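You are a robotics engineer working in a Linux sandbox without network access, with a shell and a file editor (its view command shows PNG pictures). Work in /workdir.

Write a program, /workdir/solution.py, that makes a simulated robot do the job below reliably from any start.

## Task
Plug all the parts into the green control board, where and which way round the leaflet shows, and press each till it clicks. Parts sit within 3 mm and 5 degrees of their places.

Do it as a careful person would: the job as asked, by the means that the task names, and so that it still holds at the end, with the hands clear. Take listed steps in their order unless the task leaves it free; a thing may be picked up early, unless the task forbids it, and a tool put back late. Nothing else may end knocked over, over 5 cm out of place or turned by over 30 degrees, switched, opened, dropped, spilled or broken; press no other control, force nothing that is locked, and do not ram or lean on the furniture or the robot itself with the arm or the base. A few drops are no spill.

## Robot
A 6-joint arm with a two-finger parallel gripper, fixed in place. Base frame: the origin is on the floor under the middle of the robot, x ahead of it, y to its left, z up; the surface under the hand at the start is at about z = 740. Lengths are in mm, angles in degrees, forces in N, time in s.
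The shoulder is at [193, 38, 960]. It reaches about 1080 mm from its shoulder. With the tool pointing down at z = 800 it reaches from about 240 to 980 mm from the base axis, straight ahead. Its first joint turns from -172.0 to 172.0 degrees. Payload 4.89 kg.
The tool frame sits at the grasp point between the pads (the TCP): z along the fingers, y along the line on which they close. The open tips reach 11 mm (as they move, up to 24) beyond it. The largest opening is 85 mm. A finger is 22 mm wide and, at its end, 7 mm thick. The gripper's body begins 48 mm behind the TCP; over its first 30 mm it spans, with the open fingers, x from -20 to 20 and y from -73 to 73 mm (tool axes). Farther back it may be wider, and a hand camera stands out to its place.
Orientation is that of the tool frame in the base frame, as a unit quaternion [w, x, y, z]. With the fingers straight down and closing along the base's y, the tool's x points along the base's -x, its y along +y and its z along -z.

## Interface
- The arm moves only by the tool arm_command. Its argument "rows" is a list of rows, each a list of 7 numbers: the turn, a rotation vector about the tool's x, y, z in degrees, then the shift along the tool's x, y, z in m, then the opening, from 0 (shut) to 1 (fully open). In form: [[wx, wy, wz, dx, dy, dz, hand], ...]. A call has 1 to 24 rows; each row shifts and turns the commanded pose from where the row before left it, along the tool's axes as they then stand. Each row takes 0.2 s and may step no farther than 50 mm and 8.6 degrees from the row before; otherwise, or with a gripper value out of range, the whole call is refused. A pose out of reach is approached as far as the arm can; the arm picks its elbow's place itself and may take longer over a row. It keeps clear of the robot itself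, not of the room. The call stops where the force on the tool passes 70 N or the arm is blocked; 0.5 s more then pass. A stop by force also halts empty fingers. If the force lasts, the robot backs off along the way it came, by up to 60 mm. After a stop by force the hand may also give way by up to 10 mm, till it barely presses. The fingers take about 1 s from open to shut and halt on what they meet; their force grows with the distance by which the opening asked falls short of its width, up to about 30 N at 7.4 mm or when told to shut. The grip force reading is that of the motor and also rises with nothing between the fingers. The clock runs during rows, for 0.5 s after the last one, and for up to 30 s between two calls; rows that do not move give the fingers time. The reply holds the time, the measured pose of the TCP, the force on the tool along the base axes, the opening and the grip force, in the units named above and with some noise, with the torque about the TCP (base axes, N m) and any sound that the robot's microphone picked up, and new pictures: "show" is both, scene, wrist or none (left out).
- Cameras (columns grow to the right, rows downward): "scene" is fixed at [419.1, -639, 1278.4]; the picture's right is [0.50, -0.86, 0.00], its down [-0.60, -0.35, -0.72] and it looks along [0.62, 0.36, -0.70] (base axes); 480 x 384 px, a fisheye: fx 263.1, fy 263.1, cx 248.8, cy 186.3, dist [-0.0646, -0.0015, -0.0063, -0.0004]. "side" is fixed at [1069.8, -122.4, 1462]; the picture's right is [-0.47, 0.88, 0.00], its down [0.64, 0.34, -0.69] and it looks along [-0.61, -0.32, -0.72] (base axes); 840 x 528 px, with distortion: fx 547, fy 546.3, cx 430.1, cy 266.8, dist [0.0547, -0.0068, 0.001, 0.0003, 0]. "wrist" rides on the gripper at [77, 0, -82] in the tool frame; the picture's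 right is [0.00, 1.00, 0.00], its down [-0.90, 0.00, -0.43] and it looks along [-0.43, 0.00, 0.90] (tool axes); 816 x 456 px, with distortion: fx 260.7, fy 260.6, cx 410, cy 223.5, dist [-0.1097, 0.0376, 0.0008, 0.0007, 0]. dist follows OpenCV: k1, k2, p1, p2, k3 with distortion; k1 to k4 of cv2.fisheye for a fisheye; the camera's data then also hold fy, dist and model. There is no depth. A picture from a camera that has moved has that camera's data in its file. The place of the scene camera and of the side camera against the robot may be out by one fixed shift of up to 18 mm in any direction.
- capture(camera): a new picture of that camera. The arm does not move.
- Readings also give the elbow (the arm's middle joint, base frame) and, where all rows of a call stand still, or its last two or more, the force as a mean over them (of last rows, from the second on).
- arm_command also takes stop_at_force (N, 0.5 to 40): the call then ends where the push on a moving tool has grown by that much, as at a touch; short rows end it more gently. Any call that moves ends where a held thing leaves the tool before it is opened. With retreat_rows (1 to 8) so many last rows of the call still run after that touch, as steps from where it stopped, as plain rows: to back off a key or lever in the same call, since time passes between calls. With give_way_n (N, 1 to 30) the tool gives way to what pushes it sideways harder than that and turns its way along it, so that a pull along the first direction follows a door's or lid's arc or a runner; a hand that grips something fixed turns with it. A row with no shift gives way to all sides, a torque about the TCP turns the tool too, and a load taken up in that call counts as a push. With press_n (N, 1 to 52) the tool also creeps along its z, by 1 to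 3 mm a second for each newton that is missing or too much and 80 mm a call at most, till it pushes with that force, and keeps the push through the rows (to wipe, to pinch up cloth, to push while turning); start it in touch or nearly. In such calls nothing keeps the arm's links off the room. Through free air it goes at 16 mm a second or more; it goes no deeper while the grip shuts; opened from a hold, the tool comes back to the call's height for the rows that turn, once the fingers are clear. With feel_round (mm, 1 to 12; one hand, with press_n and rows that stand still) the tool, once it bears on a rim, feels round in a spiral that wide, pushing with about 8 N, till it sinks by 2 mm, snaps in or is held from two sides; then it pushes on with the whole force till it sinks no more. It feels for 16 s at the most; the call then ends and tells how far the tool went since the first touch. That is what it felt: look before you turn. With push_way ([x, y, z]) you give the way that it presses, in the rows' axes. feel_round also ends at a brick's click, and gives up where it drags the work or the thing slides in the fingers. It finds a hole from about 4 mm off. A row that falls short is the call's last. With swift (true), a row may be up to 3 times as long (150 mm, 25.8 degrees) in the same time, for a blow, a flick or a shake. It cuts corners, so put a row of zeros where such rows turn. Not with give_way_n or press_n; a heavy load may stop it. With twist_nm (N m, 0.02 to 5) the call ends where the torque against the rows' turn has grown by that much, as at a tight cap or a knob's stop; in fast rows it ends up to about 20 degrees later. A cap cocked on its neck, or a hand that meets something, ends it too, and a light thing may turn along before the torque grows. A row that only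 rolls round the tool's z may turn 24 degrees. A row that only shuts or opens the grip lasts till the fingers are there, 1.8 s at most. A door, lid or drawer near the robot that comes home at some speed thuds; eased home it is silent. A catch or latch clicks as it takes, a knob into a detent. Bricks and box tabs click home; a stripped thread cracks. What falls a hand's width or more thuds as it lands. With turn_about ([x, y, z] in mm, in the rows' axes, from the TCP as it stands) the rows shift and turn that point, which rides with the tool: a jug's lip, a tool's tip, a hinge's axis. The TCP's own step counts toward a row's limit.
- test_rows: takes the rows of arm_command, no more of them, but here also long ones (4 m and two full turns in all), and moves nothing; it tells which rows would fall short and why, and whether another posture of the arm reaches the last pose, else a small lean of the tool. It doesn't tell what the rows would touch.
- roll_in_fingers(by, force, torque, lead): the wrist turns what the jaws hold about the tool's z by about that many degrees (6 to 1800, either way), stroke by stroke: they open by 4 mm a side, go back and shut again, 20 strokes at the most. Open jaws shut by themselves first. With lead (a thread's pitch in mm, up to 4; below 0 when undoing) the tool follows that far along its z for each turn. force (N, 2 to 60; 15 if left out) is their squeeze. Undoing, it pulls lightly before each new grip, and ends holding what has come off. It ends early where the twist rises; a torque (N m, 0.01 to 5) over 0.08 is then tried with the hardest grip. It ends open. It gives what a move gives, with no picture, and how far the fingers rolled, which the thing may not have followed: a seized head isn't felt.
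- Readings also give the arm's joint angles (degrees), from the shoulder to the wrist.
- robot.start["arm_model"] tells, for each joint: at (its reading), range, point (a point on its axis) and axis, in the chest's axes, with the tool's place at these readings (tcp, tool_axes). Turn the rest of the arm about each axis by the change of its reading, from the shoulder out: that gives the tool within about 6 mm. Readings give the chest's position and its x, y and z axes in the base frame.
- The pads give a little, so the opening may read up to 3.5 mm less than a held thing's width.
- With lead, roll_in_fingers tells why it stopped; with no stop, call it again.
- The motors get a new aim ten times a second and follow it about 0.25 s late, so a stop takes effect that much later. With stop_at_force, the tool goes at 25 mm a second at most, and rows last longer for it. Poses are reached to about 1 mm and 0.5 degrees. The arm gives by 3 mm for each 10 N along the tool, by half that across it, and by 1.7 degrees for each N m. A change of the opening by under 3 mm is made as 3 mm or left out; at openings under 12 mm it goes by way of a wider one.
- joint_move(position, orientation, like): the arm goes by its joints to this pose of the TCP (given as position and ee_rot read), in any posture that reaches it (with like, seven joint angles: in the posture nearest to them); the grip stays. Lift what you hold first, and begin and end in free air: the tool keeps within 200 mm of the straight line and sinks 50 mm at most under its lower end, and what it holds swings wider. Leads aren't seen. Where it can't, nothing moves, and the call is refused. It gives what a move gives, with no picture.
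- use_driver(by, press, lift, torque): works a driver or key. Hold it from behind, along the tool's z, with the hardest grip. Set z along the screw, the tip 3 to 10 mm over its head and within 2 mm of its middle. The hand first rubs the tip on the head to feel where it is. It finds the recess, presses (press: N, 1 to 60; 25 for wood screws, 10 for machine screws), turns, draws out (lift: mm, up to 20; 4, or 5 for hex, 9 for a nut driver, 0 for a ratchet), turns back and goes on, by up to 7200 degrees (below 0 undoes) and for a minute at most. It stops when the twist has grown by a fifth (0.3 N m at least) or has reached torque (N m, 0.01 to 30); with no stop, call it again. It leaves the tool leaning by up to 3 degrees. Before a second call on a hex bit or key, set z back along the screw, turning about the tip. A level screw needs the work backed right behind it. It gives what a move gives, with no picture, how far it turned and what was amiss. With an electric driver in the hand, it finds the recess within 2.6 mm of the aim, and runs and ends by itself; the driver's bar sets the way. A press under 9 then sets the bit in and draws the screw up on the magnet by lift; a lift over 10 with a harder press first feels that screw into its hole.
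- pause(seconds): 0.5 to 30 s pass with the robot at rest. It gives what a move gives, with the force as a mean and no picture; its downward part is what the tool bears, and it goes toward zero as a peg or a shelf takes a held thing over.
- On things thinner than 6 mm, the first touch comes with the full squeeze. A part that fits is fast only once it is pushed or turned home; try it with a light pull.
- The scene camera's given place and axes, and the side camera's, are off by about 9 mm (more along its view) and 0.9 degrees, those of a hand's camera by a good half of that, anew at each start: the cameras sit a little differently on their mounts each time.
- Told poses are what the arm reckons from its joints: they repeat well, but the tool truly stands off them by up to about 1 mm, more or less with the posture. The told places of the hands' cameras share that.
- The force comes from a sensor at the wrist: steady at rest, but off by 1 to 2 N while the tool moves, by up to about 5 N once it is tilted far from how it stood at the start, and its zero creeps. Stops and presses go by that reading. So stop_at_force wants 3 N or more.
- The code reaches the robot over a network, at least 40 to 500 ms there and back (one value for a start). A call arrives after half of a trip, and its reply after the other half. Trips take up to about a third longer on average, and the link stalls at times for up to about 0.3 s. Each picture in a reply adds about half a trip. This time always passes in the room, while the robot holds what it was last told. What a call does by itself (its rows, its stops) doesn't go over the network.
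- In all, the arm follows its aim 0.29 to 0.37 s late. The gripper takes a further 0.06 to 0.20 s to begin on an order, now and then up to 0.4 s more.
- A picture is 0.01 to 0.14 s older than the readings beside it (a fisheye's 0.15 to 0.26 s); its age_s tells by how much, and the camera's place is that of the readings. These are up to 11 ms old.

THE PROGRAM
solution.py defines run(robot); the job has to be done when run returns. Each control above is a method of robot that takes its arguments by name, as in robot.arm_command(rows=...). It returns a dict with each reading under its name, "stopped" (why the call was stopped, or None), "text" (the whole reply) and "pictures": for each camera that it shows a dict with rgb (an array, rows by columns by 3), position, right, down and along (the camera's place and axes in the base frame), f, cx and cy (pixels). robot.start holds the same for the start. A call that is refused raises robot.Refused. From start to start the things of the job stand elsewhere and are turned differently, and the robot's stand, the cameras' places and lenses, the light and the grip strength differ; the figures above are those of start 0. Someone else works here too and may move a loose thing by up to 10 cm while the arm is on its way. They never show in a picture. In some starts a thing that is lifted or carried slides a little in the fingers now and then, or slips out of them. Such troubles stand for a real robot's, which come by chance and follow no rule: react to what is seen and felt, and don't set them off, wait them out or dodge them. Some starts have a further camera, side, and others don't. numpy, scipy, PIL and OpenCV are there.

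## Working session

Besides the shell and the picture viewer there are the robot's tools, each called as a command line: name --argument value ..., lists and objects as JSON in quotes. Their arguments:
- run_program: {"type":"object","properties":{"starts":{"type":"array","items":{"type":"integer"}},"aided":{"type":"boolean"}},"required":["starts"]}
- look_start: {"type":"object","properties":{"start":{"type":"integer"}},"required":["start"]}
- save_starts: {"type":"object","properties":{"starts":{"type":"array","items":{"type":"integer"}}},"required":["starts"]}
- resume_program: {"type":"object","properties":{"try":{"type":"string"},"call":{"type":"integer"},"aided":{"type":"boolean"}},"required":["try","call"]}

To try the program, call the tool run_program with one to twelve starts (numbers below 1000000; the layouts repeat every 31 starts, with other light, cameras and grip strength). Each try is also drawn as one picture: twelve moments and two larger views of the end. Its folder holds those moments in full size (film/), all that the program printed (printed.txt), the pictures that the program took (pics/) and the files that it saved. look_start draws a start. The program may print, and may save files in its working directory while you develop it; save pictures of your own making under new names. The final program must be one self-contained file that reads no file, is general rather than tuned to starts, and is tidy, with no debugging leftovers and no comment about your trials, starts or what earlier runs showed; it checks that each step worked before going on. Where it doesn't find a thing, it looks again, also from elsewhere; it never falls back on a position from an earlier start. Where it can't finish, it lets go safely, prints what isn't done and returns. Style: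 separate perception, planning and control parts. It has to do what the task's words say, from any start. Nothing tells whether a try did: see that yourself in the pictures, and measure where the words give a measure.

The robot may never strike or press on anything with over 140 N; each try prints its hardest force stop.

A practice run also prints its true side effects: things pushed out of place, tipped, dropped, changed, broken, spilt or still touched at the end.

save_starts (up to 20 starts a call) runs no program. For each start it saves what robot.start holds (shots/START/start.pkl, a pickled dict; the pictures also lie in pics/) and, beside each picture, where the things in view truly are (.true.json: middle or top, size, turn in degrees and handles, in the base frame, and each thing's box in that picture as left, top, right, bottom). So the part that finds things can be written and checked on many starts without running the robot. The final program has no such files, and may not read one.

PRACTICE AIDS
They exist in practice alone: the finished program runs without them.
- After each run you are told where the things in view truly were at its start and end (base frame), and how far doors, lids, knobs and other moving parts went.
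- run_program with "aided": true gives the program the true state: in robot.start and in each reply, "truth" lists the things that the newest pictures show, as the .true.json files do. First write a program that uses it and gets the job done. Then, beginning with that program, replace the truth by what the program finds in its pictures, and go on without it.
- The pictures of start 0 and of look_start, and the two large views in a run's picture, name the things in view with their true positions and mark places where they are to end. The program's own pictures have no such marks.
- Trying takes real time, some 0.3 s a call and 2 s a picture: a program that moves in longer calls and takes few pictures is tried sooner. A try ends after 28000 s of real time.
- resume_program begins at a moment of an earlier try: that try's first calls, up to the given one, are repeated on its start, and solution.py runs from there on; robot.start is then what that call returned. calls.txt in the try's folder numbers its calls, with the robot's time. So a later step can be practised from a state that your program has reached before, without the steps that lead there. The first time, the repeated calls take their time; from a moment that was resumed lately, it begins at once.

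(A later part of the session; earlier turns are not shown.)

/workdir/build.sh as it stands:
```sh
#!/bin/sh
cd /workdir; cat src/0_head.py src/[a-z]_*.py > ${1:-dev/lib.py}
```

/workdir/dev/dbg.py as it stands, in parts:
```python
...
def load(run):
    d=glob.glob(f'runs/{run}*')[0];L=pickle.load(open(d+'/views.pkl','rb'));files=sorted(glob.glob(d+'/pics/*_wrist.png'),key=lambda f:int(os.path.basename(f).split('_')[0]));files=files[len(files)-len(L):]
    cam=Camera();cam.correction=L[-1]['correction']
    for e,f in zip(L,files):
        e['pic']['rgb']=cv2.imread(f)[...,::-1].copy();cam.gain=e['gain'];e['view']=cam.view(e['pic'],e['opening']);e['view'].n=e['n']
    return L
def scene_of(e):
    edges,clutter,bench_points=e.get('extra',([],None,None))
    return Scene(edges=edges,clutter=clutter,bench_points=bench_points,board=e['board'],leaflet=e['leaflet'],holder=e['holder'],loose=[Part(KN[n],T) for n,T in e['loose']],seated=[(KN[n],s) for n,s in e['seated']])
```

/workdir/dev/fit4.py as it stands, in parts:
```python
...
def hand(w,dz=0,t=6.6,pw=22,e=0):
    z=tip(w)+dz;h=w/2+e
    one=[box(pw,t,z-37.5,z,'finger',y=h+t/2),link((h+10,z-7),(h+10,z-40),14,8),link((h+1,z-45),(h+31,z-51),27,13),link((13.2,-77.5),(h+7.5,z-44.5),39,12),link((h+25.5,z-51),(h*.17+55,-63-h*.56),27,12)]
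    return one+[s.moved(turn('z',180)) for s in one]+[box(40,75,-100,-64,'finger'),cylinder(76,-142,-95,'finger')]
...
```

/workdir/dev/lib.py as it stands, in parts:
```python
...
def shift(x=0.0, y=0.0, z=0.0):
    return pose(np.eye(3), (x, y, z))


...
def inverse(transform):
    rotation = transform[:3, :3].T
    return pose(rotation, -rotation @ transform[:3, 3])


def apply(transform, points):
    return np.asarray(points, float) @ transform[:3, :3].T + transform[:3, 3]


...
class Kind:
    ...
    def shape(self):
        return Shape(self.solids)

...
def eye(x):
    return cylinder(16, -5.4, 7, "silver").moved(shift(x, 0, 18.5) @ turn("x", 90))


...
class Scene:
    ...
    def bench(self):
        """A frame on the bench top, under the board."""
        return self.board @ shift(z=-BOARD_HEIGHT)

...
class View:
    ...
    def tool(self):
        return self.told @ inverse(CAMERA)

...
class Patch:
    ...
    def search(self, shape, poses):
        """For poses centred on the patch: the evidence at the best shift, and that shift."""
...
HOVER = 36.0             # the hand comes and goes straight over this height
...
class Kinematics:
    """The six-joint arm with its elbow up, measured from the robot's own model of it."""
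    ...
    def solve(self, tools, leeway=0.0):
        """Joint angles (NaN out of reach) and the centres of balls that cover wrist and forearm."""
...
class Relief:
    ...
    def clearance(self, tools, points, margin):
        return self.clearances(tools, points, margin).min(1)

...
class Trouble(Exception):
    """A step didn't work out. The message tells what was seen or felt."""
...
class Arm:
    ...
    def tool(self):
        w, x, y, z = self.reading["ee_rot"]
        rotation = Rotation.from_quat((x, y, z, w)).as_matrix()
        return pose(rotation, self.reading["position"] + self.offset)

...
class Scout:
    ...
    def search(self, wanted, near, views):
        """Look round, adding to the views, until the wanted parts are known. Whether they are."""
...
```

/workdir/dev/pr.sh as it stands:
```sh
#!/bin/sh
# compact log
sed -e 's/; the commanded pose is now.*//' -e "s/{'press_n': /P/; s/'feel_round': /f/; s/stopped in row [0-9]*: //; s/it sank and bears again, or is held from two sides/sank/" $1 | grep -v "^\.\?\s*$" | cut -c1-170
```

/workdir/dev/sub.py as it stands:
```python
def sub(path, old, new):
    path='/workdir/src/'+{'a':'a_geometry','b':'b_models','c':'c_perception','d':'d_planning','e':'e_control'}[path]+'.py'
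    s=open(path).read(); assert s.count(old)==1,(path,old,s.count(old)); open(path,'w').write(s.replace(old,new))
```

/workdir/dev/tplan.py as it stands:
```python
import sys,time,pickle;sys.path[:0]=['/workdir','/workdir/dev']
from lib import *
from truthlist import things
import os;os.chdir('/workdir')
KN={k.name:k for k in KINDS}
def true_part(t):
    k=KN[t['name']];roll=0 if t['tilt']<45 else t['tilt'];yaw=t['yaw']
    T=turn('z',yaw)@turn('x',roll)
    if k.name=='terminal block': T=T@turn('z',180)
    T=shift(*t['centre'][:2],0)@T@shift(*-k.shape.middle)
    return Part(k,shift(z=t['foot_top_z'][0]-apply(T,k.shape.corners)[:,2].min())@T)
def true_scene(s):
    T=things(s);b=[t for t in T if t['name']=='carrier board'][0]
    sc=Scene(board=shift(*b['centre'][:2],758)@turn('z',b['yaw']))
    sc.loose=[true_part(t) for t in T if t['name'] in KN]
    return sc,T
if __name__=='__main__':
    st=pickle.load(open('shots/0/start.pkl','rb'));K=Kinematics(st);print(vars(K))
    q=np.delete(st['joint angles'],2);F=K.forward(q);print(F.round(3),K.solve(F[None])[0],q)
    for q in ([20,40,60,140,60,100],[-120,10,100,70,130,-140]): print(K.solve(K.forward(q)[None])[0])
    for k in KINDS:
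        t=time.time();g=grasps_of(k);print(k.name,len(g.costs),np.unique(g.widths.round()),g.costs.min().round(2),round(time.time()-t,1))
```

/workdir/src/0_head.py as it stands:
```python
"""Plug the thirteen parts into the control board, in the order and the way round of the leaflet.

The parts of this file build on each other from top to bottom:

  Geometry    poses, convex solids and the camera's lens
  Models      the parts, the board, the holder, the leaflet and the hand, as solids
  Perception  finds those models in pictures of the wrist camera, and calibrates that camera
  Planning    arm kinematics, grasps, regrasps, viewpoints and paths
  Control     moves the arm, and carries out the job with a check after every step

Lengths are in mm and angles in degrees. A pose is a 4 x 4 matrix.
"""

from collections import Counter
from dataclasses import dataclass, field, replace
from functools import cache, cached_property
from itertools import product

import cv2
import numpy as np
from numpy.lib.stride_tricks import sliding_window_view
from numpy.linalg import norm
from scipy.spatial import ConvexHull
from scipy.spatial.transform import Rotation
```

View /workdir/runs/028_start69/film.png

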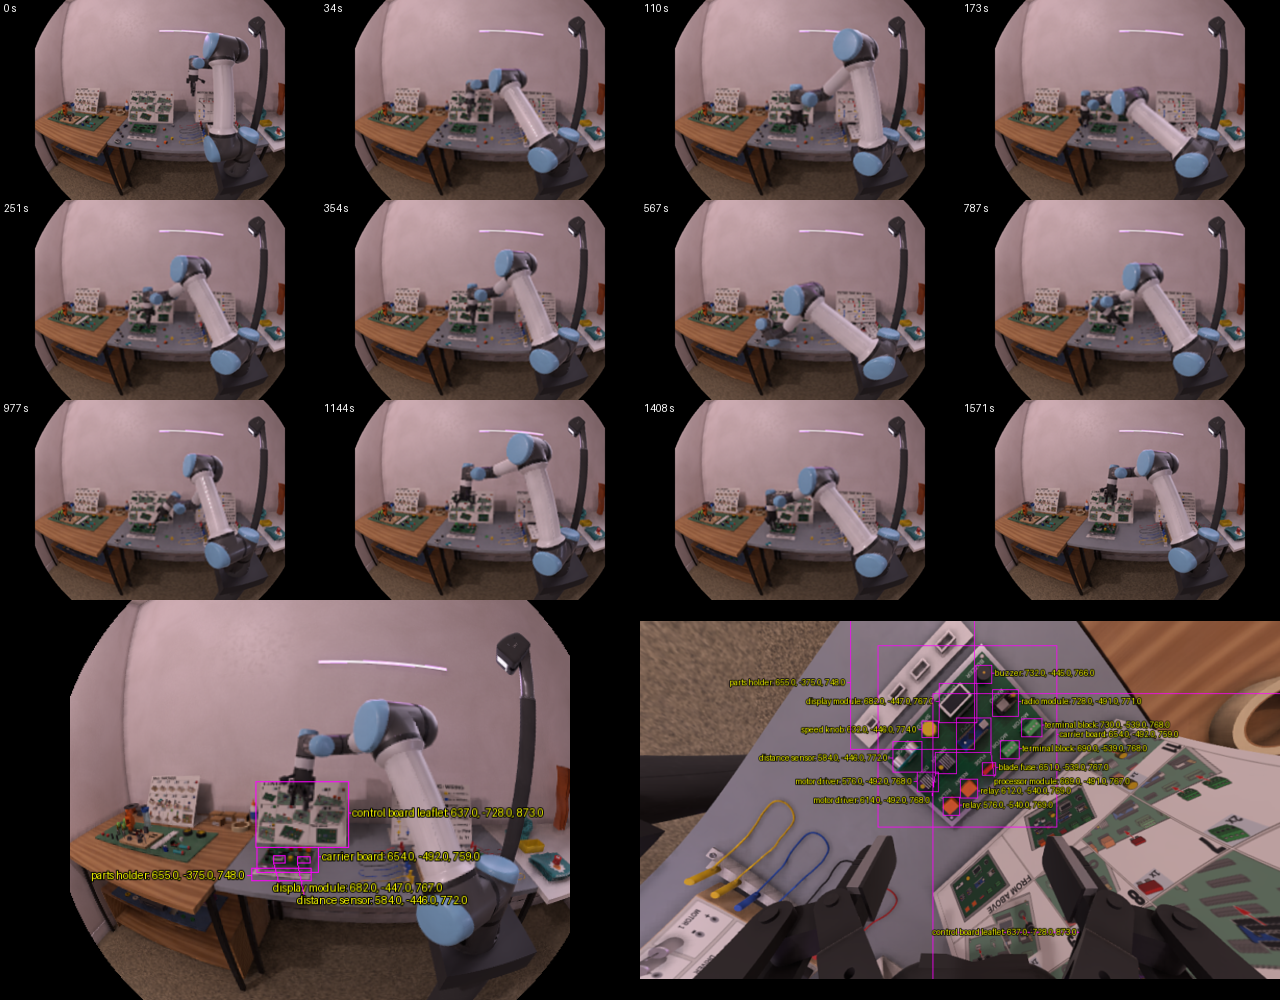

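```bash
cd /workdir && dev/pr.sh runs/028_start69/printed.txt | awk '/== radio/,/== relay/' | cut -c1-230; sed -n 215,256p runs/028_start69/calls.txt | cut -c1-260; ls runs/028_start69/film; grep -l "blocked" runs/*/printed.txt
```

```text
== radio module call 146 t 376.8 loose 10 cpu 82
  v42 study radio module [ev 2452 c 0.88 o 0.76 q 0.67 s 3076] up [-0.  1.  0.] moved 0.13 0.00
  v42 plan radio module bench [29.7] [0.88] [0.82] lean 10.00 then 10.00 tips 2.88
  v43 confirm [-0.   -0.81 -0.    0.52  0.    0.14] [ev 3063 c 0.88 o 0.85 q 0.75 s 3840]
  v43 touch 2.88 None
  v43 grip 29.90 29.70 [-0.5, -0.5, -0.5] [-0.1  -0.18  0.04 -0.03 -0.03 -0.38]
   #166 t421.7 {} heard=None went=None F=[0.0, 0.0, -0.3] w=0.0 :: the held thing left the tool
radio module: the part has slipped out of the fingers
  v46 study radio module [ev 1356 c 0.61 o 0.42 q 0.26 s 718] up [-0.39 -0.   -0.92] moved 1.01 0.00
  v47 study radio module [ev 1780 c 0.70 o 0.36 q 0.25 s 729] up [-0.13  0.3  -0.94] moved 9.20 0.00
  v48 study display module [ev 3973 c 0.83 o 0.86 q 0.71 s 4546] up [0. 0. 1.] moved 22.02 0.00
  v49 board [ 0.08 -0.17  0.57  0.  ] 5
  v49 found radio module [ 789.64 -426.66  749.15] [ev 2262 c 0.82 o 0.81 q 0.66 s 2631]
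  v51 study radio module [ev 2389 c 0.85 o 0.76 q 0.64 s 2790] up [-0.39  0.   -0.92] moved 0.31 0.00
  v51 plan radio module bench [26.38] [18.58] [13.38] lean 41.00 then 55.00 tips 2.29
  v52 confirm [ 0.47 -0.    1.11 -0.19  1.53  0.08] [ev 2691 c 0.85 o 0.71 q 0.60 s 2526]
  v52 touch 2.29 None
  v52 grip 27.60 26.38 [-1.7, 1.1, -1.4] [ 0.14  0.27 -0.14  0.22 -0.12  0.16]
  v54 in hand 0.00 [0. 0. 0.] 0.60369325 down [-0.82  0.    0.57]
  v54 set down bench -0.81
  v56 study radio module [ev 2134 c 0.86 o 0.81 q 0.69 s 2800] up [-0. -1.  0.] moved 0.85 0.00
  v56 plan radio module socket [29.7] [2.38] [3.72] lean 25.00 then 65.00 tips 0.60
  v57 confirm [0.   0.32 0.   0.05 0.   0.08] [ev 1697 c 0.78 o 0.73 q 0.57 s 2030]
  v57 touch 0.60 None
  v57 grip 29.90 29.70 [-0.8, 0.4, 0.3] [ 0.34  0.04  0.08 -0.08 -0.04 -0.5 ]
  v59 in hand 0.00 [0. 0. 0.] 0.58348507 down [-0.91 -0.    0.42]
  v59 board [-0.22  0.02 -0.64  0.  ] 6
  v59 enter [-1.73  1.48  5.5 ]
   #225 t577.7 P10.0} heard=None went=None F=[-6.4, 5.9, 6.6] w=29.9 :: None
  v59 enter [-1.53  1.38  5.3 ]
   #226 t579.6 P10.0, f3.0} heard=None went=[3.0, -0.9, 5.2] F=[-1.4, 2.3, -1.2] w=29.9 :: the arm was blocked (forearm on something outside)
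  v59 pressed radio module False part in seat frame [ 1.18  1.67 -0.12 -5.11  2.74 10.69]
  v60 in hand 0.00 [0. 0. 0.] 0.5673765 down [-0.91 -0.    0.42]
  v60 board [ 0.02  0.08 -0.11  0.  ] 6
  v60 enter [-0.03  1.09  4.6 ]
   #237 t598.8 P10.0} heard=None went=None F=[-1.5, 1.7, -1.5] w=29.9 :: the arm was blocked (forearm on something outside)
  v60 enter [-2.62  1.62  7.3 ]
   #238 t600.5 P10.0, f3.0} heard=None went=None F=[-1.9, 2.5, -1.8] w=29.9 :: the arm was blocked (forearm on something outside)
  v60 pressed radio module False part in seat frame [ 1.25  1.96 -0.14 -5.9   4.21 10.62]
  v61 in hand 0.00 [0. 0. 0.] 0.5716939 down [-0.91  0.    0.42]
  v61 board [-0.03 -0.19  0.19  0.  ] 6
  v61 enter [-0.64 -0.33  4.5 ]
   #249 t619.6 P10.0} heard=None went=None F=[-3.9, 3.0, 9.5] w=29.9 :: None
  v61 enter [-0.64 -0.33  4.  ]
   #250 t622.9 P10.0, f3.0} heard=None went=[0.1, -0.7, -3.2] F=[-6.0, 5.5, -3.3] w=29.9 :: the arm was blocked (forearm on something outside)
   #251 t624.5 P20.0} heard=None went=None F=[-4.2, 4.3, 4.9] w=29.9 :: the arm was blocked (forearm on something outside)
   #252 t626.8 P32.0} heard=None went=None F=[-1.3, 1.5, -1.8] w=29.9 :: the arm was blocked (forearm on something outside)
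  v61 pressed radio module False part in seat frame [ 1.5   1.44 -0.35 -3.71 -4.04  8.39]
radio module: the part doesn't go into its socket
  v62 in hand 0.00 [0. 0. 0.] 0.6132719 down [0.42 0.   0.91]
  v62 set down bench 0.30
  v64 study radio module [ev 2529 c 0.86 o 0.78 q 0.67 s 3172] up [ 0. -1.  0.] moved 0.95 0.00
  v64 plan radio module bench [29.7] [1.88] [4.13] lean 35.00 then 55.00 tips 0.60
  v65 confirm [-0.    0.2   0.   -0.14  0.   -0.05] [ev 2173 c 0.80 o 0.79 q 0.63 s 2336]
  v65 touch 0.60 -0.15
  v65 grip 29.90 29.70 [-0.9, 0.8, -0.3] [-0.01  0.12  0.31 -0.03 -0.11  0.48]
  v67 in hand 0.00 [0. 0. 0.] 0.6184809 down [-0.82 -0.    0.57]
  v67 set down bench 0.29
  v69 study radio module [ev 1392 c 0.66 o 0.80 q 0.52 s 1442] up [ 0. -0.  1.] moved 0.50 0.00
  v69 plan radio module socket [17.8] [0.41] [0.21] lean 0.00 then 0.00 tips 9.30
  v70 confirm [ 0.   -0.   -0.31 -0.47 -0.32  0.  ] [ev 1395 c 0.59 o 0.66 q 0.39 s 979]
  v70 touch 9.30 None
  v70 grip 17.90 17.80 [-0.3, -0.2, 0.8] [ 0.2   0.3  -0.02  0.1   0.37 -0.  ]
  v72 in hand 0.00 [0. 0. 0.] 0.8029164 down [-0.01  0.01  1.  ]
  v72 board [-0.29 -1.63  1.43  0.  ] 6
  v72 enter [-0.09 -0.4   3.6 ]
   #313 t755.9 P10.0} heard=None went=None F=[-1.5, 1.9, 10.2] w=17.7 :: None
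   #314 t758.2 P20.0} heard=snap went=None F=[-3.4, 3.5, 17.2] w=17.7 :: None
  v72 pressed radio module True part in seat frame [ 0.34 -0.04 -0.27 -0.36 -0.   -0.4 ]
== relay call 318 t 765.5 loose 9 cpu 131
215 553.2 s arm_command
216 559.0 s arm_command
217 563.6 s arm_command
218 564.8 s arm_command
219 567.2 s arm_command
220 569.0 s arm_command
221 570.3 s arm_command
222 571.5 s arm_command
223 572.7 s arm_command
224 575.5 s arm_command
225 577.7 s arm_command
226 579.6 s arm_command
227 582.2 s arm_command
228 583.8 s arm_command
229 585.0 s arm_command
230 586.2 s arm_command
231 588.5 s arm_command
232 590.4 s arm_command
233 591.6 s arm_command
234 593.0 s arm_command
235 594.2 s arm_command
236 597.0 s arm_command
237 598.8 s arm_command
238 600.5 s arm_command
239 603.1 s arm_command
240 604.7 s arm_command
241 605.9 s arm_command
242 607.2 s arm_command
243 609.4 s arm_command
244 611.2 s arm_command
245 612.4 s arm_command
246 613.6 s arm_command
247 614.8 s arm_command
248 617.4 s arm_command
249 619.6 s arm_command
250 622.9 s arm_command
251 624.5 s arm_command
252 626.8 s arm_command
253 629.0 s arm_command
254 631.0 s arm_command
255 633.6 s arm_command
256 634.9 s arm_command
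00_0s.png
01_34s.png
02_110s.png
03_173s.png
04_251s.png
05_354s.png
06_567s.png
07_787s.png
08_977s.png
09_1144s.png
10_1408s.png
11_1571s.png
runs/028_start69/printed.txt
```

```bash
cd /workdir && cat dev/spy.py; cat dev/dbg.py; grep -h "blocked" runs/*/printed.txt | cut -c1-200 | sort | uniq -c | sort -rn | head -20
```

```text
# ---------------- development only ----------------
import pickle, time, sys, traceback
np.set_printoptions(precision=2, suppress=True, linewidth=200)
LOG = []
def heading(vector):
    return float(np.degrees(np.arctan2(vector[1], vector[0])))
T0 = time.process_time()
class Spy:
    def __init__(s, robot): s._r = robot; s.start = robot.start; s.Refused = robot.Refused; s.n = 0; s.truth = robot.start.get('truth')
    def arm_command(s, **k):
        r = s._r.arm_command(**k); s.n += 1
        if r.get('pictures'): s.truth = r.get('truth')
        opts = {a: b for a, b in k.items() if a not in ('rows', 'push_way')}
        if (r['stopped'] and 'as was asked' not in r['stopped']) or r.get('heard') or k.get('press_n', 0) > 1:
            print(f"   #{s.n} t{r['time_s']} {opts} heard={r.get('heard')} went={r.get('the tool went since the first touch')} F={r['force']} w={r['grip_width']} :: {str(r['stopped'])[:100]}")
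        return r
_view = Scout.view
def view(self):
    pic = {}
    orig = self.arm.picture
    def picture():
        pic['p'] = orig(); return pic['p']
    self.arm.picture = picture
    try: v = _view(self)
    finally: del self.arm.picture
    sc = self.scene; v.n = self.arm.robot.n
    LOG.append(dict(n=v.n, who=[f.name for f in traceback.extract_stack()[-5:-1]], pic={k: x for k, x in pic['p'].items() if k != 'rgb'}, opening=self.arm.opening,
                    correction=self.camera.correction.copy(), gain=self.camera.gain.copy(), board=sc.board, leaflet=sc.leaflet, holder=sc.holder,
                    loose=[(p.kind.name, p.pose) for p in sc.loose], seated=[(k.name, s) for k, s in sc.seated], extra=(sc.edges, sc.clutter, sc.bench_points),
                    hold=None if self.arm.hold is None else (self.arm.hold.kind.name, self.arm.hold.in_tool), truth=self.arm.robot.truth,
                    offset=self.arm.offset.copy(), miss=untwist(inverse(self.arm.aim) @ self.arm.tool), time=self.arm.reading['time_s']))
    if self.arm.hold is not None and self.arm.robot.truth:
        h = self.arm.hold; mid = apply(v.tool @ h.in_tool, h.kind.shape.middle)
        c = [t for t in self.arm.robot.truth if t['name'] == h.kind.name and 'centre' in t]
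        if c:
            t = min(c, key=lambda t: norm(t['centre'] - mid)); T = v.tool @ h.in_tool
            print(f'  v{len(LOG) - 1} TRUE-held d(tool)', (t['centre'] - mid) @ v.tool[:3, :3], 'tilt', t.get('tilt'), f'vs {angle_between(T[:3, 2], UP):.1f} yaw', t.get('yaw'), f'vs {heading(T[:3, 0]):.1f}')
    return v
Scout.view = view
def dump(scene=None):
    import resource; print('mem MB', resource.getrusage(resource.RUSAGE_SELF).ru_maxrss // 1024)
    pickle.dump(LOG, open('views.pkl', 'wb'))
    print('cpu', round(time.process_time() - T0))
def note(*a):
    def f(x):
        if isinstance(x, Verdict): return f'[ev {x.evidence:.0f} c {x.colour:.2f} o {x.outline:.2f} q {x.quality:.2f} s {x.score:.0f}]'
        if isinstance(x, float): return f'{x:.2f}'
        return str(x)
    print(f'  v{len(LOG) - 1}', *map(f, a))
import sys,time,pickle,os,json;sys.path[:0]=['/workdir','/workdir/dev'];os.chdir('/workdir')
from lib import *
from tplan import true_part,true_scene,KN,things as truth_things
np.set_printoptions(precision=2,suppress=True,linewidth=160)
def heading(vector):
    return float(np.degrees(np.arctan2(vector[1], vector[0])))
def crop(view,P,half,n):
    P=np.array(P,float);al=unit(P-view.origin);r=view.pose[:3,0];r=unit(r-al*(r@al));d=np.cross(al,r)
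    g=(np.arange(n)+.5-n/2)*2*half/n;u,v=np.meshgrid(g,g)
    im,seen=view.sample(P+u[...,None]*r+v[...,None]*d);im[~seen]*=(1,.6,.6)
    im=((im.clip(0,255)/255.)**.75*255).astype(np.uint8)
    def to(Q):
        e=Q-view.origin;e=e/(e@al)[:,None]*norm(P-view.origin)
        return np.c_[e@r,e@d]*n/2/half+n/2-.5
    return im,to
def overlay(view,shape,T,half=None,n=236,things=(),text=''):
    im,to=crop(view,apply(T,shape.middle),half or shape.radius*1.25,n)
    tr=trace_outline(shape,T,view,1.5,things);P,w=tr.points,tr.weights
    for q,ww in zip(to(apply(T,P)),w): cv2.circle(im,(int(q[0]*16),int(q[1]*16)),15,(int(255*(1-ww)),int(255*ww),int(255*ww)),-1,cv2.LINE_AA,4)
    for i,t in enumerate(text.split('\n')): cv2.putText(im,t,(3,12+13*i),0,.4,(255,255,0),1,cv2.LINE_AA)
    return im
def sheet(ims,cols=8,name='pics/m.png'):
    ims=list(ims)+[ims[0]*0]*(-len(ims)%cols)
    cv2.imwrite(name,np.vstack([np.hstack(ims[i:i+cols]) for i in range(0,len(ims),cols)])[...,::-1])
import glob
def load(run):
    d=glob.glob(f'runs/{run}*')[0];L=pickle.load(open(d+'/views.pkl','rb'));files=sorted(glob.glob(d+'/pics/*_wrist.png'),key=lambda f:int(os.path.basename(f).split('_')[0]));files=files[len(files)-len(L):]
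    cam=Camera();cam.correction=L[-1]['correction']
    for e,f in zip(L,files):
        e['pic']['rgb']=cv2.imread(f)[...,::-1].copy();cam.gain=e['gain'];e['view']=cam.view(e['pic'],e['opening']);e['view'].n=e['n']
    return L
def scene_of(e):
    edges,clutter,bench_points=e.get('extra',([],None,None))
    return Scene(edges=edges,clutter=clutter,bench_points=bench_points,board=e['board'],leaflet=e['leaflet'],holder=e['holder'],loose=[Part(KN[n],T) for n,T in e['loose']],seated=[(KN[n],s) for n,s in e['seated']])
      1    #252 t626.8 {'press_n': 32.0} heard=None went=None F=[-1.3, 1.5, -1.8] w=29.9 :: stopped in row 3: the arm was blocked (forearm on something outside); the commanded pose is now the 
      1    #251 t624.5 {'press_n': 20.0} heard=None went=None F=[-4.2, 4.3, 4.9] w=29.9 :: stopped in row 4: the arm was blocked (forearm on something outside); the commanded pose is now the 
      1    #250 t622.9 {'press_n': 10.0, 'feel_round': 3.0} heard=None went=[0.1, -0.7, -3.2] F=[-6.0, 5.5, -3.3] w=29.9 :: stopped in row 2: the arm was blocked (forearm on something outside); the commanded 
      1    #238 t600.5 {'press_n': 10.0, 'feel_round': 3.0} heard=None went=None F=[-1.9, 2.5, -1.8] w=29.9 :: stopped in row 2: the arm was blocked (forearm on something outside); the commanded pose is now t
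      1    #237 t598.8 {'press_n': 10.0} heard=None went=None F=[-1.5, 1.7, -1.5] w=29.9 :: stopped in row 5: the arm was blocked (forearm on something outside); the commanded pose is now the 
      1    #226 t579.6 {'press_n': 10.0, 'feel_round': 3.0} heard=None went=[3.0, -0.9, 5.2] F=[-1.4, 2.3, -1.2] w=29.9 :: stopped in row 2: the arm was blocked (forearm on something outside); the commanded p
```

```bash
cd /workdir && cat > dev/t50.py <<'EOF'
from dbg import *
L=load('028_start69')
st=pickle.load(open('shots/0/start.pkl','rb')) if os.path.exists('shots/0/start.pkl') else None
print(os.listdir('shots'))
e=L[59];sc=scene_of(e);tool=e['view'].tool
print(tool, e['view'].tool[:3,2])
st=pickle.load(open('shots/7/start.pkl','rb'))
K=Kinematics(st);print(vars(K))
t=shift(z=-HOVER+5)@tool
j,b=K.solve(t[None]);print(j);print(b[0]);print('bench',sc.bench[2,3],'leaflet',sc.leaflet[:3,3],sc.leaflet[:3,0])
print(apply(inverse(sc.leaflet),b[0]))
print(st['arm_model'])
EOF
python3 dev/t50.py; python3 -c "
import cv2
im=cv2.imread('/workdir/runs/028_start69/film/06_567s.png');print(im.shape)
h,w=im.shape[:2];im=im[int(h*.3):int(h*.95),int(w*.2):int(w*.95)]
cv2.imwrite('/workdir/pics/m.png',cv2.resize(im,None,fx=3,fy=3,interpolation=cv2.INTER_CUBIC))"
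```

```text
['3', '23', '8', '5', '17', '26', '27', '21', '9', '2', '11', '25', '13', '6', '14', '19', '29', '30', '24', '7', '0', '22', '20', '10', '18', '15', '12', '16', '4', '1', '28']
[[   0.01   -1.      0.02  727.51]
 [  -0.42   -0.02   -0.91 -472.62]
 [   0.91    0.     -0.42  819.66]
 [   0.      0.      0.      1.  ]] [ 0.02 -0.91 -0.42]
{'base': array([ 60.1,   0. , 960. ]), 'upper': np.float64(424.9803705773082), 'fore': np.float64(391.9585930450346), 'aside': np.float64(134.06249), 'wrist': np.float64(100.04441420026207), 'tool': np.float64(242.02808), 'limits': array([[-164.,  164.],
       [ -89.,  106.],
       [  12.,  158.],
       [ -60.,  267.],
       [  24.,  156.],
       [-169.,  169.]])}
[[ -31.79   67.11   75.02  191.19  139.57 -146.64]]
[[ 724.62 -303.34  868.13]
 [ 723.76 -253.56  891.51]
 [ 723.38 -230.93  902.13]
 [ 695.92 -236.3   853.73]
 [ 656.91 -212.13  800.82]
 [ 634.3  -273.48  815.93]
 [ 589.52 -345.74  815.93]
 [ 556.52 -307.63  877.81]
 [ 515.61 -282.28  939.69]]
bench 740.123117899639 leaflet [ 618.07 -636.46  740.12] [-1.   -0.04  0.  ]
[[-120.81 -328.21  128.01]
 [-122.1  -377.98  151.38]
 [-122.69 -400.61  162.01]
 [ -95.03 -396.42  113.61]
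 [ -57.09 -422.26   60.7 ]
 [ -31.86 -361.93   75.8 ]
 [  15.99 -291.68   75.8 ]
 [  47.32 -331.17  137.68]
 [  87.1  -358.26  199.56]]
{'at': [-52.19, -6.9, 0.0, 104.28, 97.39, 90.0, -52.22], 'range': [[-170.0, 170.0], [-95.0, 112.0], [0.0, 0.0], [2.0, 164.0], [-66.0, 273.0], [-170.0, 170.0], [-175.0, 175.0]], 'point': [[60.0, 0.0, 0.0], [169.0, 84.6, 0.0], [169.0, 84.6, 0.0], [34.2, 44.6, 421.9], [272.5, -262.5, 371.6], [372.9, -184.6, 371.6], [434.2, -263.7, 271.6]], 'axis': [[0.0, 0.0, 1.0], [0.7901, 0.613, 0.0], [0.0, 0.0, 0.0], [0.7901, 0.613, 0.0], [-0.7901, -0.613, 0.0], [-0.613, 0.7901, -0.0003], [0.0002, -0.0002, -1.0]], 'slides': [False, False, False, False, False, False, False], 'tcp': [434.2, -263.7, 129.6], 'tool_axes': [[-1.0, -0.0006, -0.0002], [-0.0006, 1.0, -0.0002], [0.0002, -0.0002, -1.0]]}
(400, 640, 3)
```

View /workdir/pics/m.png

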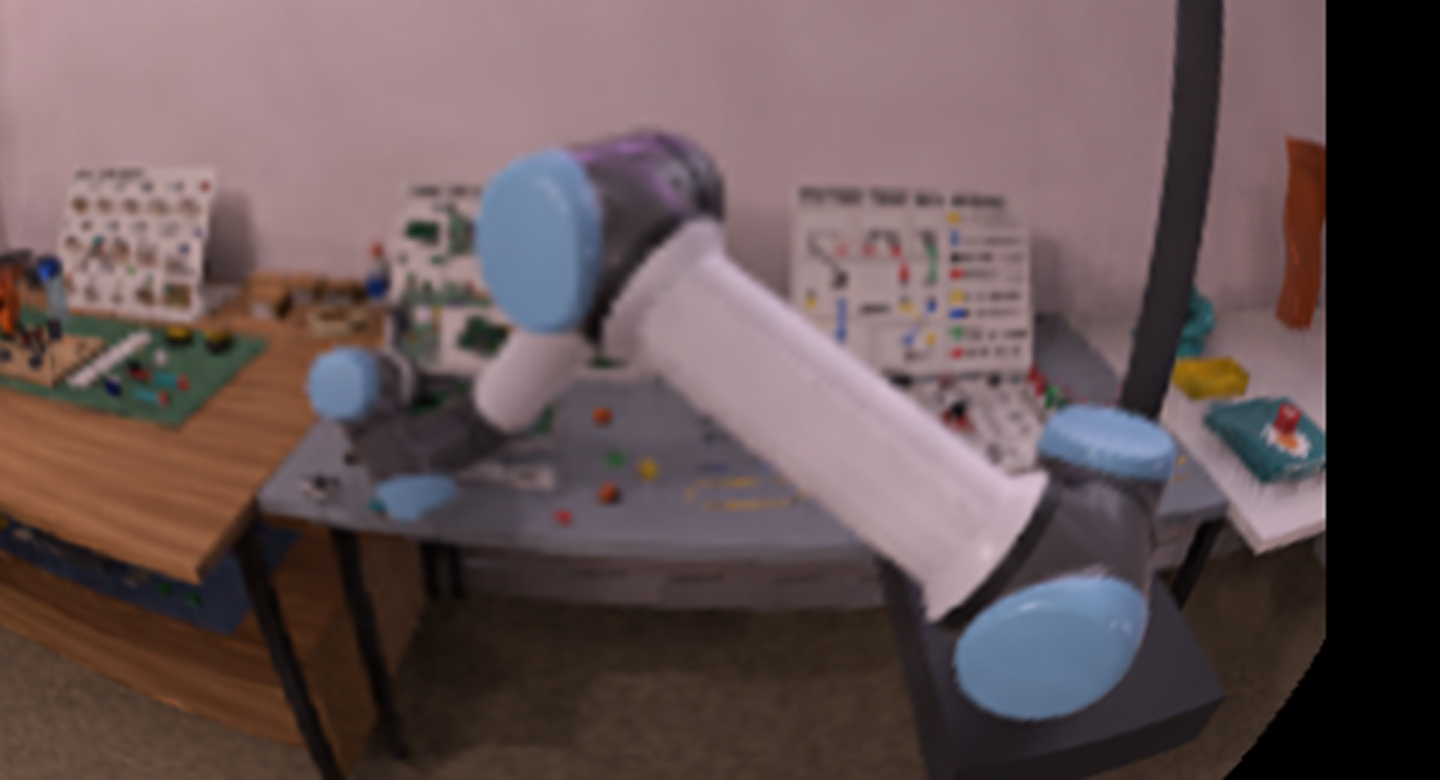

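```bash
cd /workdir && cat dev/t7.py; cp dev/lib.py dev/lib_prev.py; python3 - <<'EOF'
import sys
sys.path.insert(0,'/workdir/dev')
from sub import sub
sub('d', "centre - (self.wrist + 20) * link, end + 70 * left", "centre - (self.wrist + 35) * link, end + 70 * left")
sub('d', "return self.clearance(np.eye(4)[None], balls, 52) > 54", "return self.clearance(np.eye(4)[None], balls, 52) > 66")
sub('e', """            self.clicks += "snap" in heard or "click" in heard
""", """            clicked = "snap" in heard or "click" in heard
            self.clicks += clicked
""")
sub('e', """                raise Trouble("the part has slipped out of the fingers")
            if stopped:
""", """                raise Trouble("the part has slipped out of the fingers")
            if "blocked" in str(stopped) and not clicked:
                raise Trouble(f"the arm has met something: {stopped}")
            if stopped:
""")
EOF
./build.sh; grep -h -o ":: .*" runs/02*/printed.txt | sed 's/row [0-9]*/row N/; s/[0-9.]\+/#/g' | cut -c1-110 | sort | uniq -c | sort -rn | head -20
```

```text
from dbg import *
from scipy.spatial import Delaunay
LF=pickle.load(open('dev/leaflets.pkl','rb'))
K=Kinematics(pickle.load(open('shots/0/start.pkl','rb')))
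def desc(T): return '%s%2.0f'%('H' if T[2,0]>0 else 'L',angle_between(T[:3,2],-UP))
ONLY=os.environ.get('ONLY')
def scene(s):
    sc,T=true_scene(s);sc.leaflet,sc.holder=LF[s];sc.clutter=np.zeros((0,3))
    hull=Delaunay(np.vstack([[p.middle[:2] for p in sc.loose],apply(sc.board,BOARD.corners)[:,:2]]))
    g=apply(sc.bench,np.array(list(product(range(-400,401,20),range(-400,401,20),[0]))));sc.bench_points=g[hull.find_simplex(g[:,:2])>=0]
    return sc
if __name__=='__main__':
  for s in map(int,sys.argv[1:]):
    t0=time.time();sc=scene(s)
    out=[];cur=shift(400,0,1050)@turn('y',180)
    for k in KINDS:
        for _ in k.seats:
            cands=[p for p in sc.loose if p.kind is k]
            if not cands: out.append(k.name[:4]+':absent');continue
            part=cands[0];txt=k.name[:4]+':'
            if ONLY and k.name[:4] not in ONLY: sc.loose.remove(part);sc.seated.append((k,sc.free_seats(k)[0]));continue
            for leg in range(4):
                P=Planner(K,sc,k,part);r=P.plan_pick(part,P.sockets())
                if r is None: txt+='***FAIL(r=%d)'%norm(part.middle[:2]-K.base[:2]);sc.loose.remove(part);sc.seated.append((k,sc.free_seats(k)[0]));break
                g,tool,st=r;put=st.pose@g.tools[0]
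                c1=P.costs(tool[None],g.widths,'source')[0];c2=P.options(st,g)[0][0]
                txt+='%s%s>%s%s'%('xyz'[np.abs(g.tools[0][:3,1]).argmax()],desc(tool),desc(put),'' if st.role=='socket' else '['+st.role+']')
                if c1+c2+g.costs[0]>7.5: txt+='(%.1f,%.1f,%.1f)'%(c1,g.costs[0],c2)
                if Navigator(K,sc,g.widths[0]+20).route(cur,hover_over(tool)) is None: txt+='!R1'
                sc.loose.remove(part)
                if Navigator(K,sc,g.widths[0],apply(inverse(g.tools[0]),k.shape.corners)).route(hover_over(tool),hover_over(put)) is None: txt+='!R2'
                cur=hover_over(put)
                if st.role=='socket': sc.seated.append((k,st.seat));break
                part=Part(k,st.pose);sc.loose.append(part)
            out.append(txt)
    print(s,' '.join(out),round(time.time()-t0),flush=True)
    887 :: None
    112 :: stopped in row N: it sank and bears again, or is held from two sides; the commanded pose is now the 
     22 :: stopped in row N: the held thing left the tool; the commanded pose is now the measured one
      6 :: stopped in row N: the arm was blocked (forearm on something outside); the commanded pose is now the 
      3 :: stopped in row N: the force on the tool passed its limit at # N (the readings are from after the st
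```

```bash
cd /workdir && grep -B3 -A3 "passed its limit" runs/02*/printed.txt | cut -c1-260; (python3 dev/t7.py $(seq 0 15) > /tmp/t7a.txt 2>&1 &) ; timeout 560 python3 dev/t7.py $(seq 16 30) > /tmp/t7b.txt 2>&1; sleep 15; cat /tmp/t7a.txt /tmp/t7b.txt | cut -c1-330
```

```text
runs/022_start5/printed.txt-  v104 enter [0.94 0.1  4.28]
runs/022_start5/printed.txt-   #487 t1075.0 {'press_n': 10.0} heard=None went=None F=[-8.2, 7.3, 16.2] w=12.8 :: None
runs/022_start5/printed.txt-  v104 enter [ 0.33 -0.19  3.38]
runs/022_start5/printed.txt:   #488 t1076.9 {'press_n': 10.0, 'feel_round': 3.0} heard=None went=[2.9, 9.8, 5.9] F=[-1.4, 2.6, 0.8] w=12.8 :: stopped in row 2: the force on the tool passed its limit at 87 N (the readings are from after the st
runs/022_start5/printed.txt-  v104 pressed terminal block False part in seat frame [  0.81   2.33   0.86  -4.57 -11.11  12.7 ]
runs/022_start5/printed.txt-  v105 in hand 2.00 [0.73 0.   0.6 ] 0.6165485 down [-0.91 -0.    0.42]
runs/022_start5/printed.txt-  v105 board [0. 0. 0. 0.] 0
--
runs/022_start5/printed.txt-  v115 board [0. 0. 0. 0.] 0
runs/022_start5/printed.txt-  v115 enter [0.38 0.3  3.82]
runs/022_start5/printed.txt-   #533 t1166.9 {'press_n': 10.0} heard=None went=None F=[-1.0, -1.0, 9.0] w=12.8 :: None
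runs/022_start5/printed.txt:   #534 t1168.8 {'press_n': 20.0} heard=None went=None F=[-1.0, -1.3, 2.8] w=13.1 :: stopped in row 6: the force on the tool passed its limit at 70 N (the readings are from after the st
runs/022_start5/printed.txt:   #535 t1170.7 {'press_n': 32.0} heard=None went=None F=[11.5, -10.5, -19.4] w=13.1 :: stopped in row 6: the force on the tool passed its limit at 76 N (the readings are from after the st
runs/022_start5/printed.txt-  v115 pressed terminal block False part in seat frame [ 1.18 -5.64  0.08  0.25 -3.77 -6.32]
runs/022_start5/printed.txt-  v116 in hand 6.00 [15.06  0.   -2.23] 0.46119493 down [-0.91 -0.    0.42]
runs/022_start5/printed.txt-  v116 board [0. 0. 0. 0.] 0
0 proc:yH 0>H 0 moto:yH 0>H 0 moto:yH 0>H 0 radi:xL26>H65[bench]yL 0>L 0 rela:xL40>H50 rela:xH45>L45(1.6,1.3,5.2) term:xH60>L30 term:xL40>H50(2.3,1.3,5.4) blad:xH60>L30(2.6,3.7,4.7) disp:xH15>H15 buzz:xH 0>H 0 dist:xH50>L40 spee:xL 0>L 0 55
1 proc:yL 5>L 5 moto:yH 0>H 0 moto:yL 0>L 0 radi:xL31>H60[bench]yH 0>H 0 rela:xH45>L45 rela:xH50>L40 term:xL50>H40(2.9,1.7,3.4) term:xH60>L30 blad:xH55>L35(2.4,4.5,5.7) disp:xH 0>H 0 buzz:xL 0>L 0 dist:xH38>L45(1.5,2.0,7.3) spee:xL 0>L 0 13
2 proc:yL 0>L 0 moto:yL 0>L 0 moto:yL 0>L 0 radi:xL26>H65[bench]yH 0>H 0 rela:xH55>L35 rela:xH55>L35 term:xH50>L40 term:xL30>H60[bench]yL 0>L 0 blad:xH45>L45(1.7,5.2,7.3) disp:xH 0>H 0 buzz:xL 0>L 0 dist:xH40>H30[bench]xH60>L30 spee:xL 0>L 0 26
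3 proc:yL 5>L 5 moto:yH 0>H 0 moto:yL 0>L 0 radi:xL31>H60[bench]yH 0>H 0 rela:xH60>L30 rela:xH50>L40(2.2,1.0,4.3) term:xH55>L35 term:xL40>H50(2.5,1.3,5.3) blad:xL 0>L 0[bench]xH65>L25(2.9,3.1,4.1) disp:xL 0>L 0 buzz:xL 0>L 0 dist:xL 0>H 0[bench]xH60>L30 spee:xL 0>L 0 19
4 proc:yL 0>L 0 moto:yH 0>H 0 moto:yL 0>L 0 radi:xH66>L25(3.0,1.3,4.0) rela:xH45>L45 rela:xH55>L35 term:xH55>L35 term:xL40>H50(2.1,1.3,5.4) blad:xL 0>L 0[bench]xH60>L30(2.4,3.7,4.7) disp:yH 5>H 5 buzz:xL 0>L 0 dist:xL40>H50 spee:xL 0>L 0 14
5 proc:yH 0>H 0 moto:yH 0>H 0 moto:yH 0>H 0 radi:xH 1>L 0[bench]xH60>L30[bench]yH 0>H 0 rela:zL 5>L 5[bench]xH55>L35 rela:xH50>L40(2.2,1.0,4.3) term:xH45>L45(2.0,2.1,5.2) term:xH50>L40(2.2,1.1,4.3) blad:xH45>L45(1.9,5.2,7.3) disp:xH20>H20 buzz:xL10>L10 dist:xH60>L30 spee:xL 0>L 0 31
6 proc:yL 0>L 0 moto:yH 0>H 0 moto:yH 0>H 0 radi:xH 1>L 0[bench]xH60>L30[bench]yH 0>H 0 rela:xL40>H50 rela:xH50>L40(2.5,1.0,4.3) term:xH60>L30 term:xH45>L45(1.7,3.1,7.5) blad:xL 0>L 0[bench]xH60>L30(2.8,3.7,4.7) disp:yH 5>H 5 buzz:xL10>L10 dist:xL30>H60[pocket]yH 0>H 0 spee:xL 0>L 0 31
7 proc:xL10>L10 moto:yH 0>H 0 moto:yL 0>L 0 radi:xL 9>L10[bench]xH65>L25(3.4,1.3,4.3) rela:xH45>L45 rela:xH55>L35 term:zL10>L10[bench]xH61>L30 term:xH55>L35 blad:xH45>L45(1.7,5.2,7.3) disp:xH 0>H 0 buzz:xL 0>L 0 dist:xH45>L45 spee:xL 0>L 0 16
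8 proc:yL 5>L 5 moto:yL 0>L 0 moto:yL 0>L 0 radi:xL26>H65[bench]yL10>L10 rela:xH55>L35 rela:xL35>H55(1.7,1.3,5.3) term:xH60>L30 term:xL40>H50(2.2,1.3,5.4) blad:xH 0>H 0[bench]xH60>L30(2.6,3.7,4.8) disp:xH 0>H 0 buzz:xL10>L10 dist:xL45>H45 spee:xL 0>L 0 12
9 proc:yL 0>L 0 moto:yL 0>L 0 moto:yH 0>H 0 radi:xL26>H65[bench]yH 0>H 0 rela:xH35>L55(1.5,1.3,5.1) rela:xH55>L35 term:xH65>L25 term:xH65>L25 blad:xH55>L35(2.3,4.6,6.0) disp:xH 0>H 0 buzz:xL 0>L 0 dist:xL40>H50 spee:xL 0>L 0 13
10 proc:yL15>L15 moto:yH 0>H 0 moto:yH 0>H 0 radi:xH 1>L 0[bench]xH65>L25(3.0,1.8,5.7) rela:xL40>H50 rela:xH45>L45(1.3,1.3,5.2) term:xL 0>H 1[bench]xH61>L30 term:zL20>L20[bench]xH61>L30 blad:xL 0>L 0[bench](2.3,5.8,0.8)xH65>L25(3.1,3.1,4.2) disp:xL 5>L 5 buzz:xL 0>L 0 dist:xH50>L40 spee:xL 0>L 0 33
11 proc:yH 5>H 5 moto:yH 0>H 0 moto:yH 0>H 0 radi:xL26>H65[bench]yH10>H10 rela:xL40>H50 rela:xH60>L30 term:zL 5>L 5[bench]xH61>L30 term:xL40>H50(2.0,1.3,5.4) blad:xL 0>L 0[bench]xH65>L25(2.9,3.1,4.2) disp:xL15>L15 buzz:xL10>L10 dist:xL30>H60[pocket]yL 0>L 0 spee:xL 0>L 0 26
12 proc:yH 0>H 0 moto:yH 0>H 0 moto:yL 0>L 0 radi:xH 1>L 0[bench]xH65>L25(3.1,1.3,4.1) rela:xL30>H60[bench]yL 0>L 0 rela:xH45>L45(1.7,1.3,5.2) term:xH50>L40 term:xL40>H50(2.3,1.3,5.4) blad:xH45>L45(1.7,5.2,7.3) disp:xH 0>H 0 buzz:xL 0>L 0 dist:xL40>H50 spee:xL 0>L 0 28
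13 proc:yH 0>H 0 moto:yH 0>H 0 moto:yH 0>H 0 radi:xH56>L35[bench]yH 0>H 0 rela:xH50>L40 rela:xH50>L40 term:xH55>L35 term:xH55>L35 blad:xL 0>L 0[bench]xH65>L25(2.8,3.1,4.1) disp:xH 0>H 0 buzz:xL10>L10 dist:xH60>L30 spee:xL 0>L 0 14
16 proc:yH20>H20 moto:yH 0>H 0 moto:yH 0>H 0 radi:xL31>H60[bench]yH 0>H 0 rela:xH60>L30 rela:xH55>L35(2.3,1.4,4.3) term:xH50>L40 term:xH50>L40(2.3,1.1,4.3) blad:xH45>L45(2.0,5.2,7.3) disp:xH 0>H 0 buzz:xL 0>L 0 dist:xH60>L30 spee:xL 0>L 0 53
17 proc:xL10>L10 moto:yL 0>L 0 moto:yH 0>H 0 radi:xH 1>L 0[bench]xH65>L25(4.8,1.3,4.5) rela:xH55>L35 rela:xH50>L40(2.3,1.0,4.3) term:zH15>H15[bench]xH61>L30 term:xH50>L40(2.2,1.1,4.3) blad:xH45>L45(2.2,5.2,7.3) disp:yH 5>H 5 buzz:xL 0>L 0 dist:xH50>L40 spee:xL 0>L 0 20
18 proc:yL20>L20[bench]yH 0>H 0 moto:yH 0>H 0 moto:yH 0>H 0 radi:xL 4>L 5[bench]xH65>L25[bench]yL 5>L 5 rela:xH50>L40 rela:xL40>H50(2.0,1.3,4.8) term:xH50>L40 term:xH50>L40(2.6,1.1,4.4) blad:xH45>L45(1.7,5.2,7.4) disp:xL20>L20 buzz:xL 0>L 0 dist:xL45>H45 spee:xL 0>L 0 24
19 proc:yH 0>H 0 moto:yL 0>L 0 moto:yH 0>H 0 radi:xL36>H55[bench]yL 0>L 0 rela:xL30>H60[bench]yL 0>L 0 rela:zL 0>L 0[bench]xH55>L35 term:xH60>L30 term:xL 5>L 4[bench]xH66>L25 blad:xL 0>L 0[bench]xH65>L25(2.8,3.1,4.1) disp:xH 0>H 0 buzz:xL 0>L 0 dist:xL40>H50 spee:xL 0>L 0 41
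20 proc:yL 0>L 0 moto:yL 0>L 0 moto:yL 0>L 0 radi:xH66>L25(2.9,1.3,4.5) rela:xH55>L35 rela:xH45>L45(1.5,1.3,5.2) term:xH55>L35 term:xH60>L30 blad:xH45>L45(1.7,5.2,7.3) disp:yL 5>L 5 buzz:xL 0>L 0 dist:xH60>L30 spee:xL 0>L 0 9
21 proc:xL30>L30 moto:yH 0>H 0 moto:yH 0>H 0 radi:xL46>H45[bench]yH 0>H 0 rela:xH55>L35 rela:xH45>L45(1.3,1.3,5.3) term:xL50>H40(2.9,1.7,3.4) term:xH50>L40(2.6,1.1,4.3) blad:xL 0>L 0[bench]xH65>L25(2.8,3.1,4.2) disp:xH 0>H 0 buzz:xL 0>L 0 dist:xL40>H50 spee:xL 0>L 0 12
22 proc:yH 0>H 0 moto:yH 0>H 0 moto:yH 0>H 0 radi:xH 1>L 0[bench]xH60>L30(2.6,1.8,5.9) rela:xH50>L40 rela:xL25>H65[bench]yL 0>L 0 term:zL10>L10[bench]xH61>L30 term:xL40>H50(2.0,1.3,5.3) blad:xL 0>L 0[bench]xH55>L35(2.3,4.5,5.7) disp:xL 0>L 0 buzz:xL 0>L 0 dist:xH60>L30 spee:xL 0>L 0 25
23 proc:yH 0>H 0 moto:yH 0>H 0 moto:yH 0>H 0 radi:xH29>H30[bench]xH65>L25[bench]yL10>L10 rela:xH55>L35 rela:xL40>H50(2.0,1.3,4.9) term:xH50>H49[bench]xH66>L25 term:xL 5>L 4[bench]xH66>L25 blad:xL10>L10[bench]xH65>L25(2.8,3.1,4.2) disp:yL25>L25[bench]xH 0>H 0 buzz:xL10>L10 dist:xL30>H60[pocket]yL 0>L 0 spee:xL 0>L 0 37
24 proc:yL 0>L 0 moto:yH 0>H 0 moto:yH 0>H 0 radi:xL26>H65[bench]yH 0>H 0 rela:xH60>L30 rela:xL35>H55(1.8,1.3,5.4) term:xL50>H40(2.9,1.7,3.4) term:xL30>H60[bench]yL 0>L 0 blad:xH45>L45(1.7,5.2,7.3) disp:xL10>L10 buzz:xL 0>L 0 dist:xL40>H50 spee:xL 0>L 0 23
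25 proc:yL 0>L 0 moto:yL 0>L 0 moto:yH 0>H 0 radi:xH 1>L 0[bench]xH60>L30(2.5,1.8,6.0) rela:xL35>H55 rela:xH55>L35 term:xH60>L30(2.3,2.3,4.1) term:zL 5>L 5[bench]xH51>L40 blad:xH45>L45(1.7,5.2,7.3) disp:xH 5>H 5 buzz:xL 0>L 0 dist:xH60>L30 spee:xL 0>L 0 23
26 proc:yL 0>L 0 moto:yH 0>H 0 moto:yH 0>H 0 radi:xH 1>L 0[bench]xH60>L30[bench]yH 0>H 0 rela:xH60>L30 rela:xH60>L30 term:xH50>L40 term:xH55>L35 blad:xH45>L45(2.2,5.2,7.3) disp:xL 5>L 5 buzz:xL10>L10 dist:xL30>H60[pocket]yL 0>L 0 spee:xL10>L10 21
27 proc:xL15>L15[bench]yL 0>L 0 moto:yH 0>H 0 moto:yL10>L10 radi:xL31>H60[bench]yL 0>L 0 rela:xH55>L35 rela:xH50>L40 term:xH60>L30 term:xH50>L40(2.2,1.1,4.3) blad:xH45>L45(2.0,5.2,7.4) disp:xL25>L25 buzz:xH40>H40 dist:xL30>H60[pocket]yL 0>L 0 spee:xL 0>L 0 15
28 proc:yH 0>H 0 moto:yH 0>H 0 moto:yL 0>L 0 radi:xL36>H55[bench]yL 0>L 0 rela:xH55>L35 rela:xL40>H50(2.0,1.3,4.7) term:xH55>L35 term:xL40>H50(2.5,1.3,5.6) blad:xL45>H45(2.5,5.2,6.6) disp:xH 0>H 0 buzz:xL 0>L 0 dist:xH45>L45 spee:xL10>L10 15
29 proc:yL20>L20 moto:yH 0>H 0 moto:yH 0>H 0 radi:xL36>H55[bench]yH 0>H 0 rela:xH55>L35 rela:xH55>L35 term:xH50>L40 term:xH50>L40 blad:xH 0>H 0[bench]xH65>L25(2.8,3.1,4.2) disp:xH 5>H 5 buzz:xL10>L10 dist:xL35>H55[pocket]yL 0>L 0 spee:xL10>L10 16
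30 proc:yL 0>L 0 moto:yL 5>L 5 moto:yL 0>L 0 radi:xL31>H60[bench]yH 0>H 0 rela:xH35>L55(1.5,1.3,5.1) rela:xL35>H55(1.9,1.3,5.5) term:xH43>L40(3.4,1.3,3.1) term:xH60>L30 blad:xL 5>L 5[bench]xH60>L30(2.6,3.7,4.7) disp:yL15>L15 buzz:xL 0>L 0 dist:xH55>L35 spee:xL 0>L 0 17
```

```bash
cd /workdir && cat > dev/t51.py <<'EOF'
import glob,re,collections
R=collections.defaultdict(lambda:[0,0,0])
for f in sorted(glob.glob('runs/0[12]*/printed.txt')):
    n=int(f[5:8])
    if n<17 or n in (26,27): continue
    cur=None;side=''
    for l in open(f):
        m=re.search(r'plan (.*) socket .* then ([\d.]+)',l)
        if m: cur=(m[1],float(m[2]));feel=False;continue
        if 'plan ' in l: cur=None
        m=re.search(r'in hand.* down \[ *([-\d.]+)',l)
        if m: side='H' if float(m[1])<0 else 'L'
        if 'feel_round' in l: feel=True
        m=re.search(r'pressed .* (True|False)',l)
        if m and cur:
            k=(int(round(cur[1]/5)*5),side if cur[1]>22 else '');R[k][0]+=1;R[k][1]+=m[1]=='False';R[k][2]+=feel;cur=None
for k in sorted(R): print(k,R[k])
EOF
python3 dev/t51.py
```

```text
(0, '') [223, 10, 70]
(5, '') [26, 4, 10]
(10, '') [21, 0, 7]
(15, '') [8, 2, 2]
(20, '') [6, 0, 2]
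(25, 'L') [40, 0, 8]
(30, 'H') [2, 1, 1]
(30, 'L') [65, 2, 15]
(35, 'L') [62, 1, 17]
(40, 'L') [23, 1, 4]
(45, 'H') [6, 0, 0]
(45, 'L') [32, 0, 7]
(50, 'H') [20, 0, 4]
(55, 'H') [8, 0, 1]
(55, 'L') [2, 0, 1]
(60, 'H') [4, 1, 1]
(65, 'H') [7, 3, 2]
```

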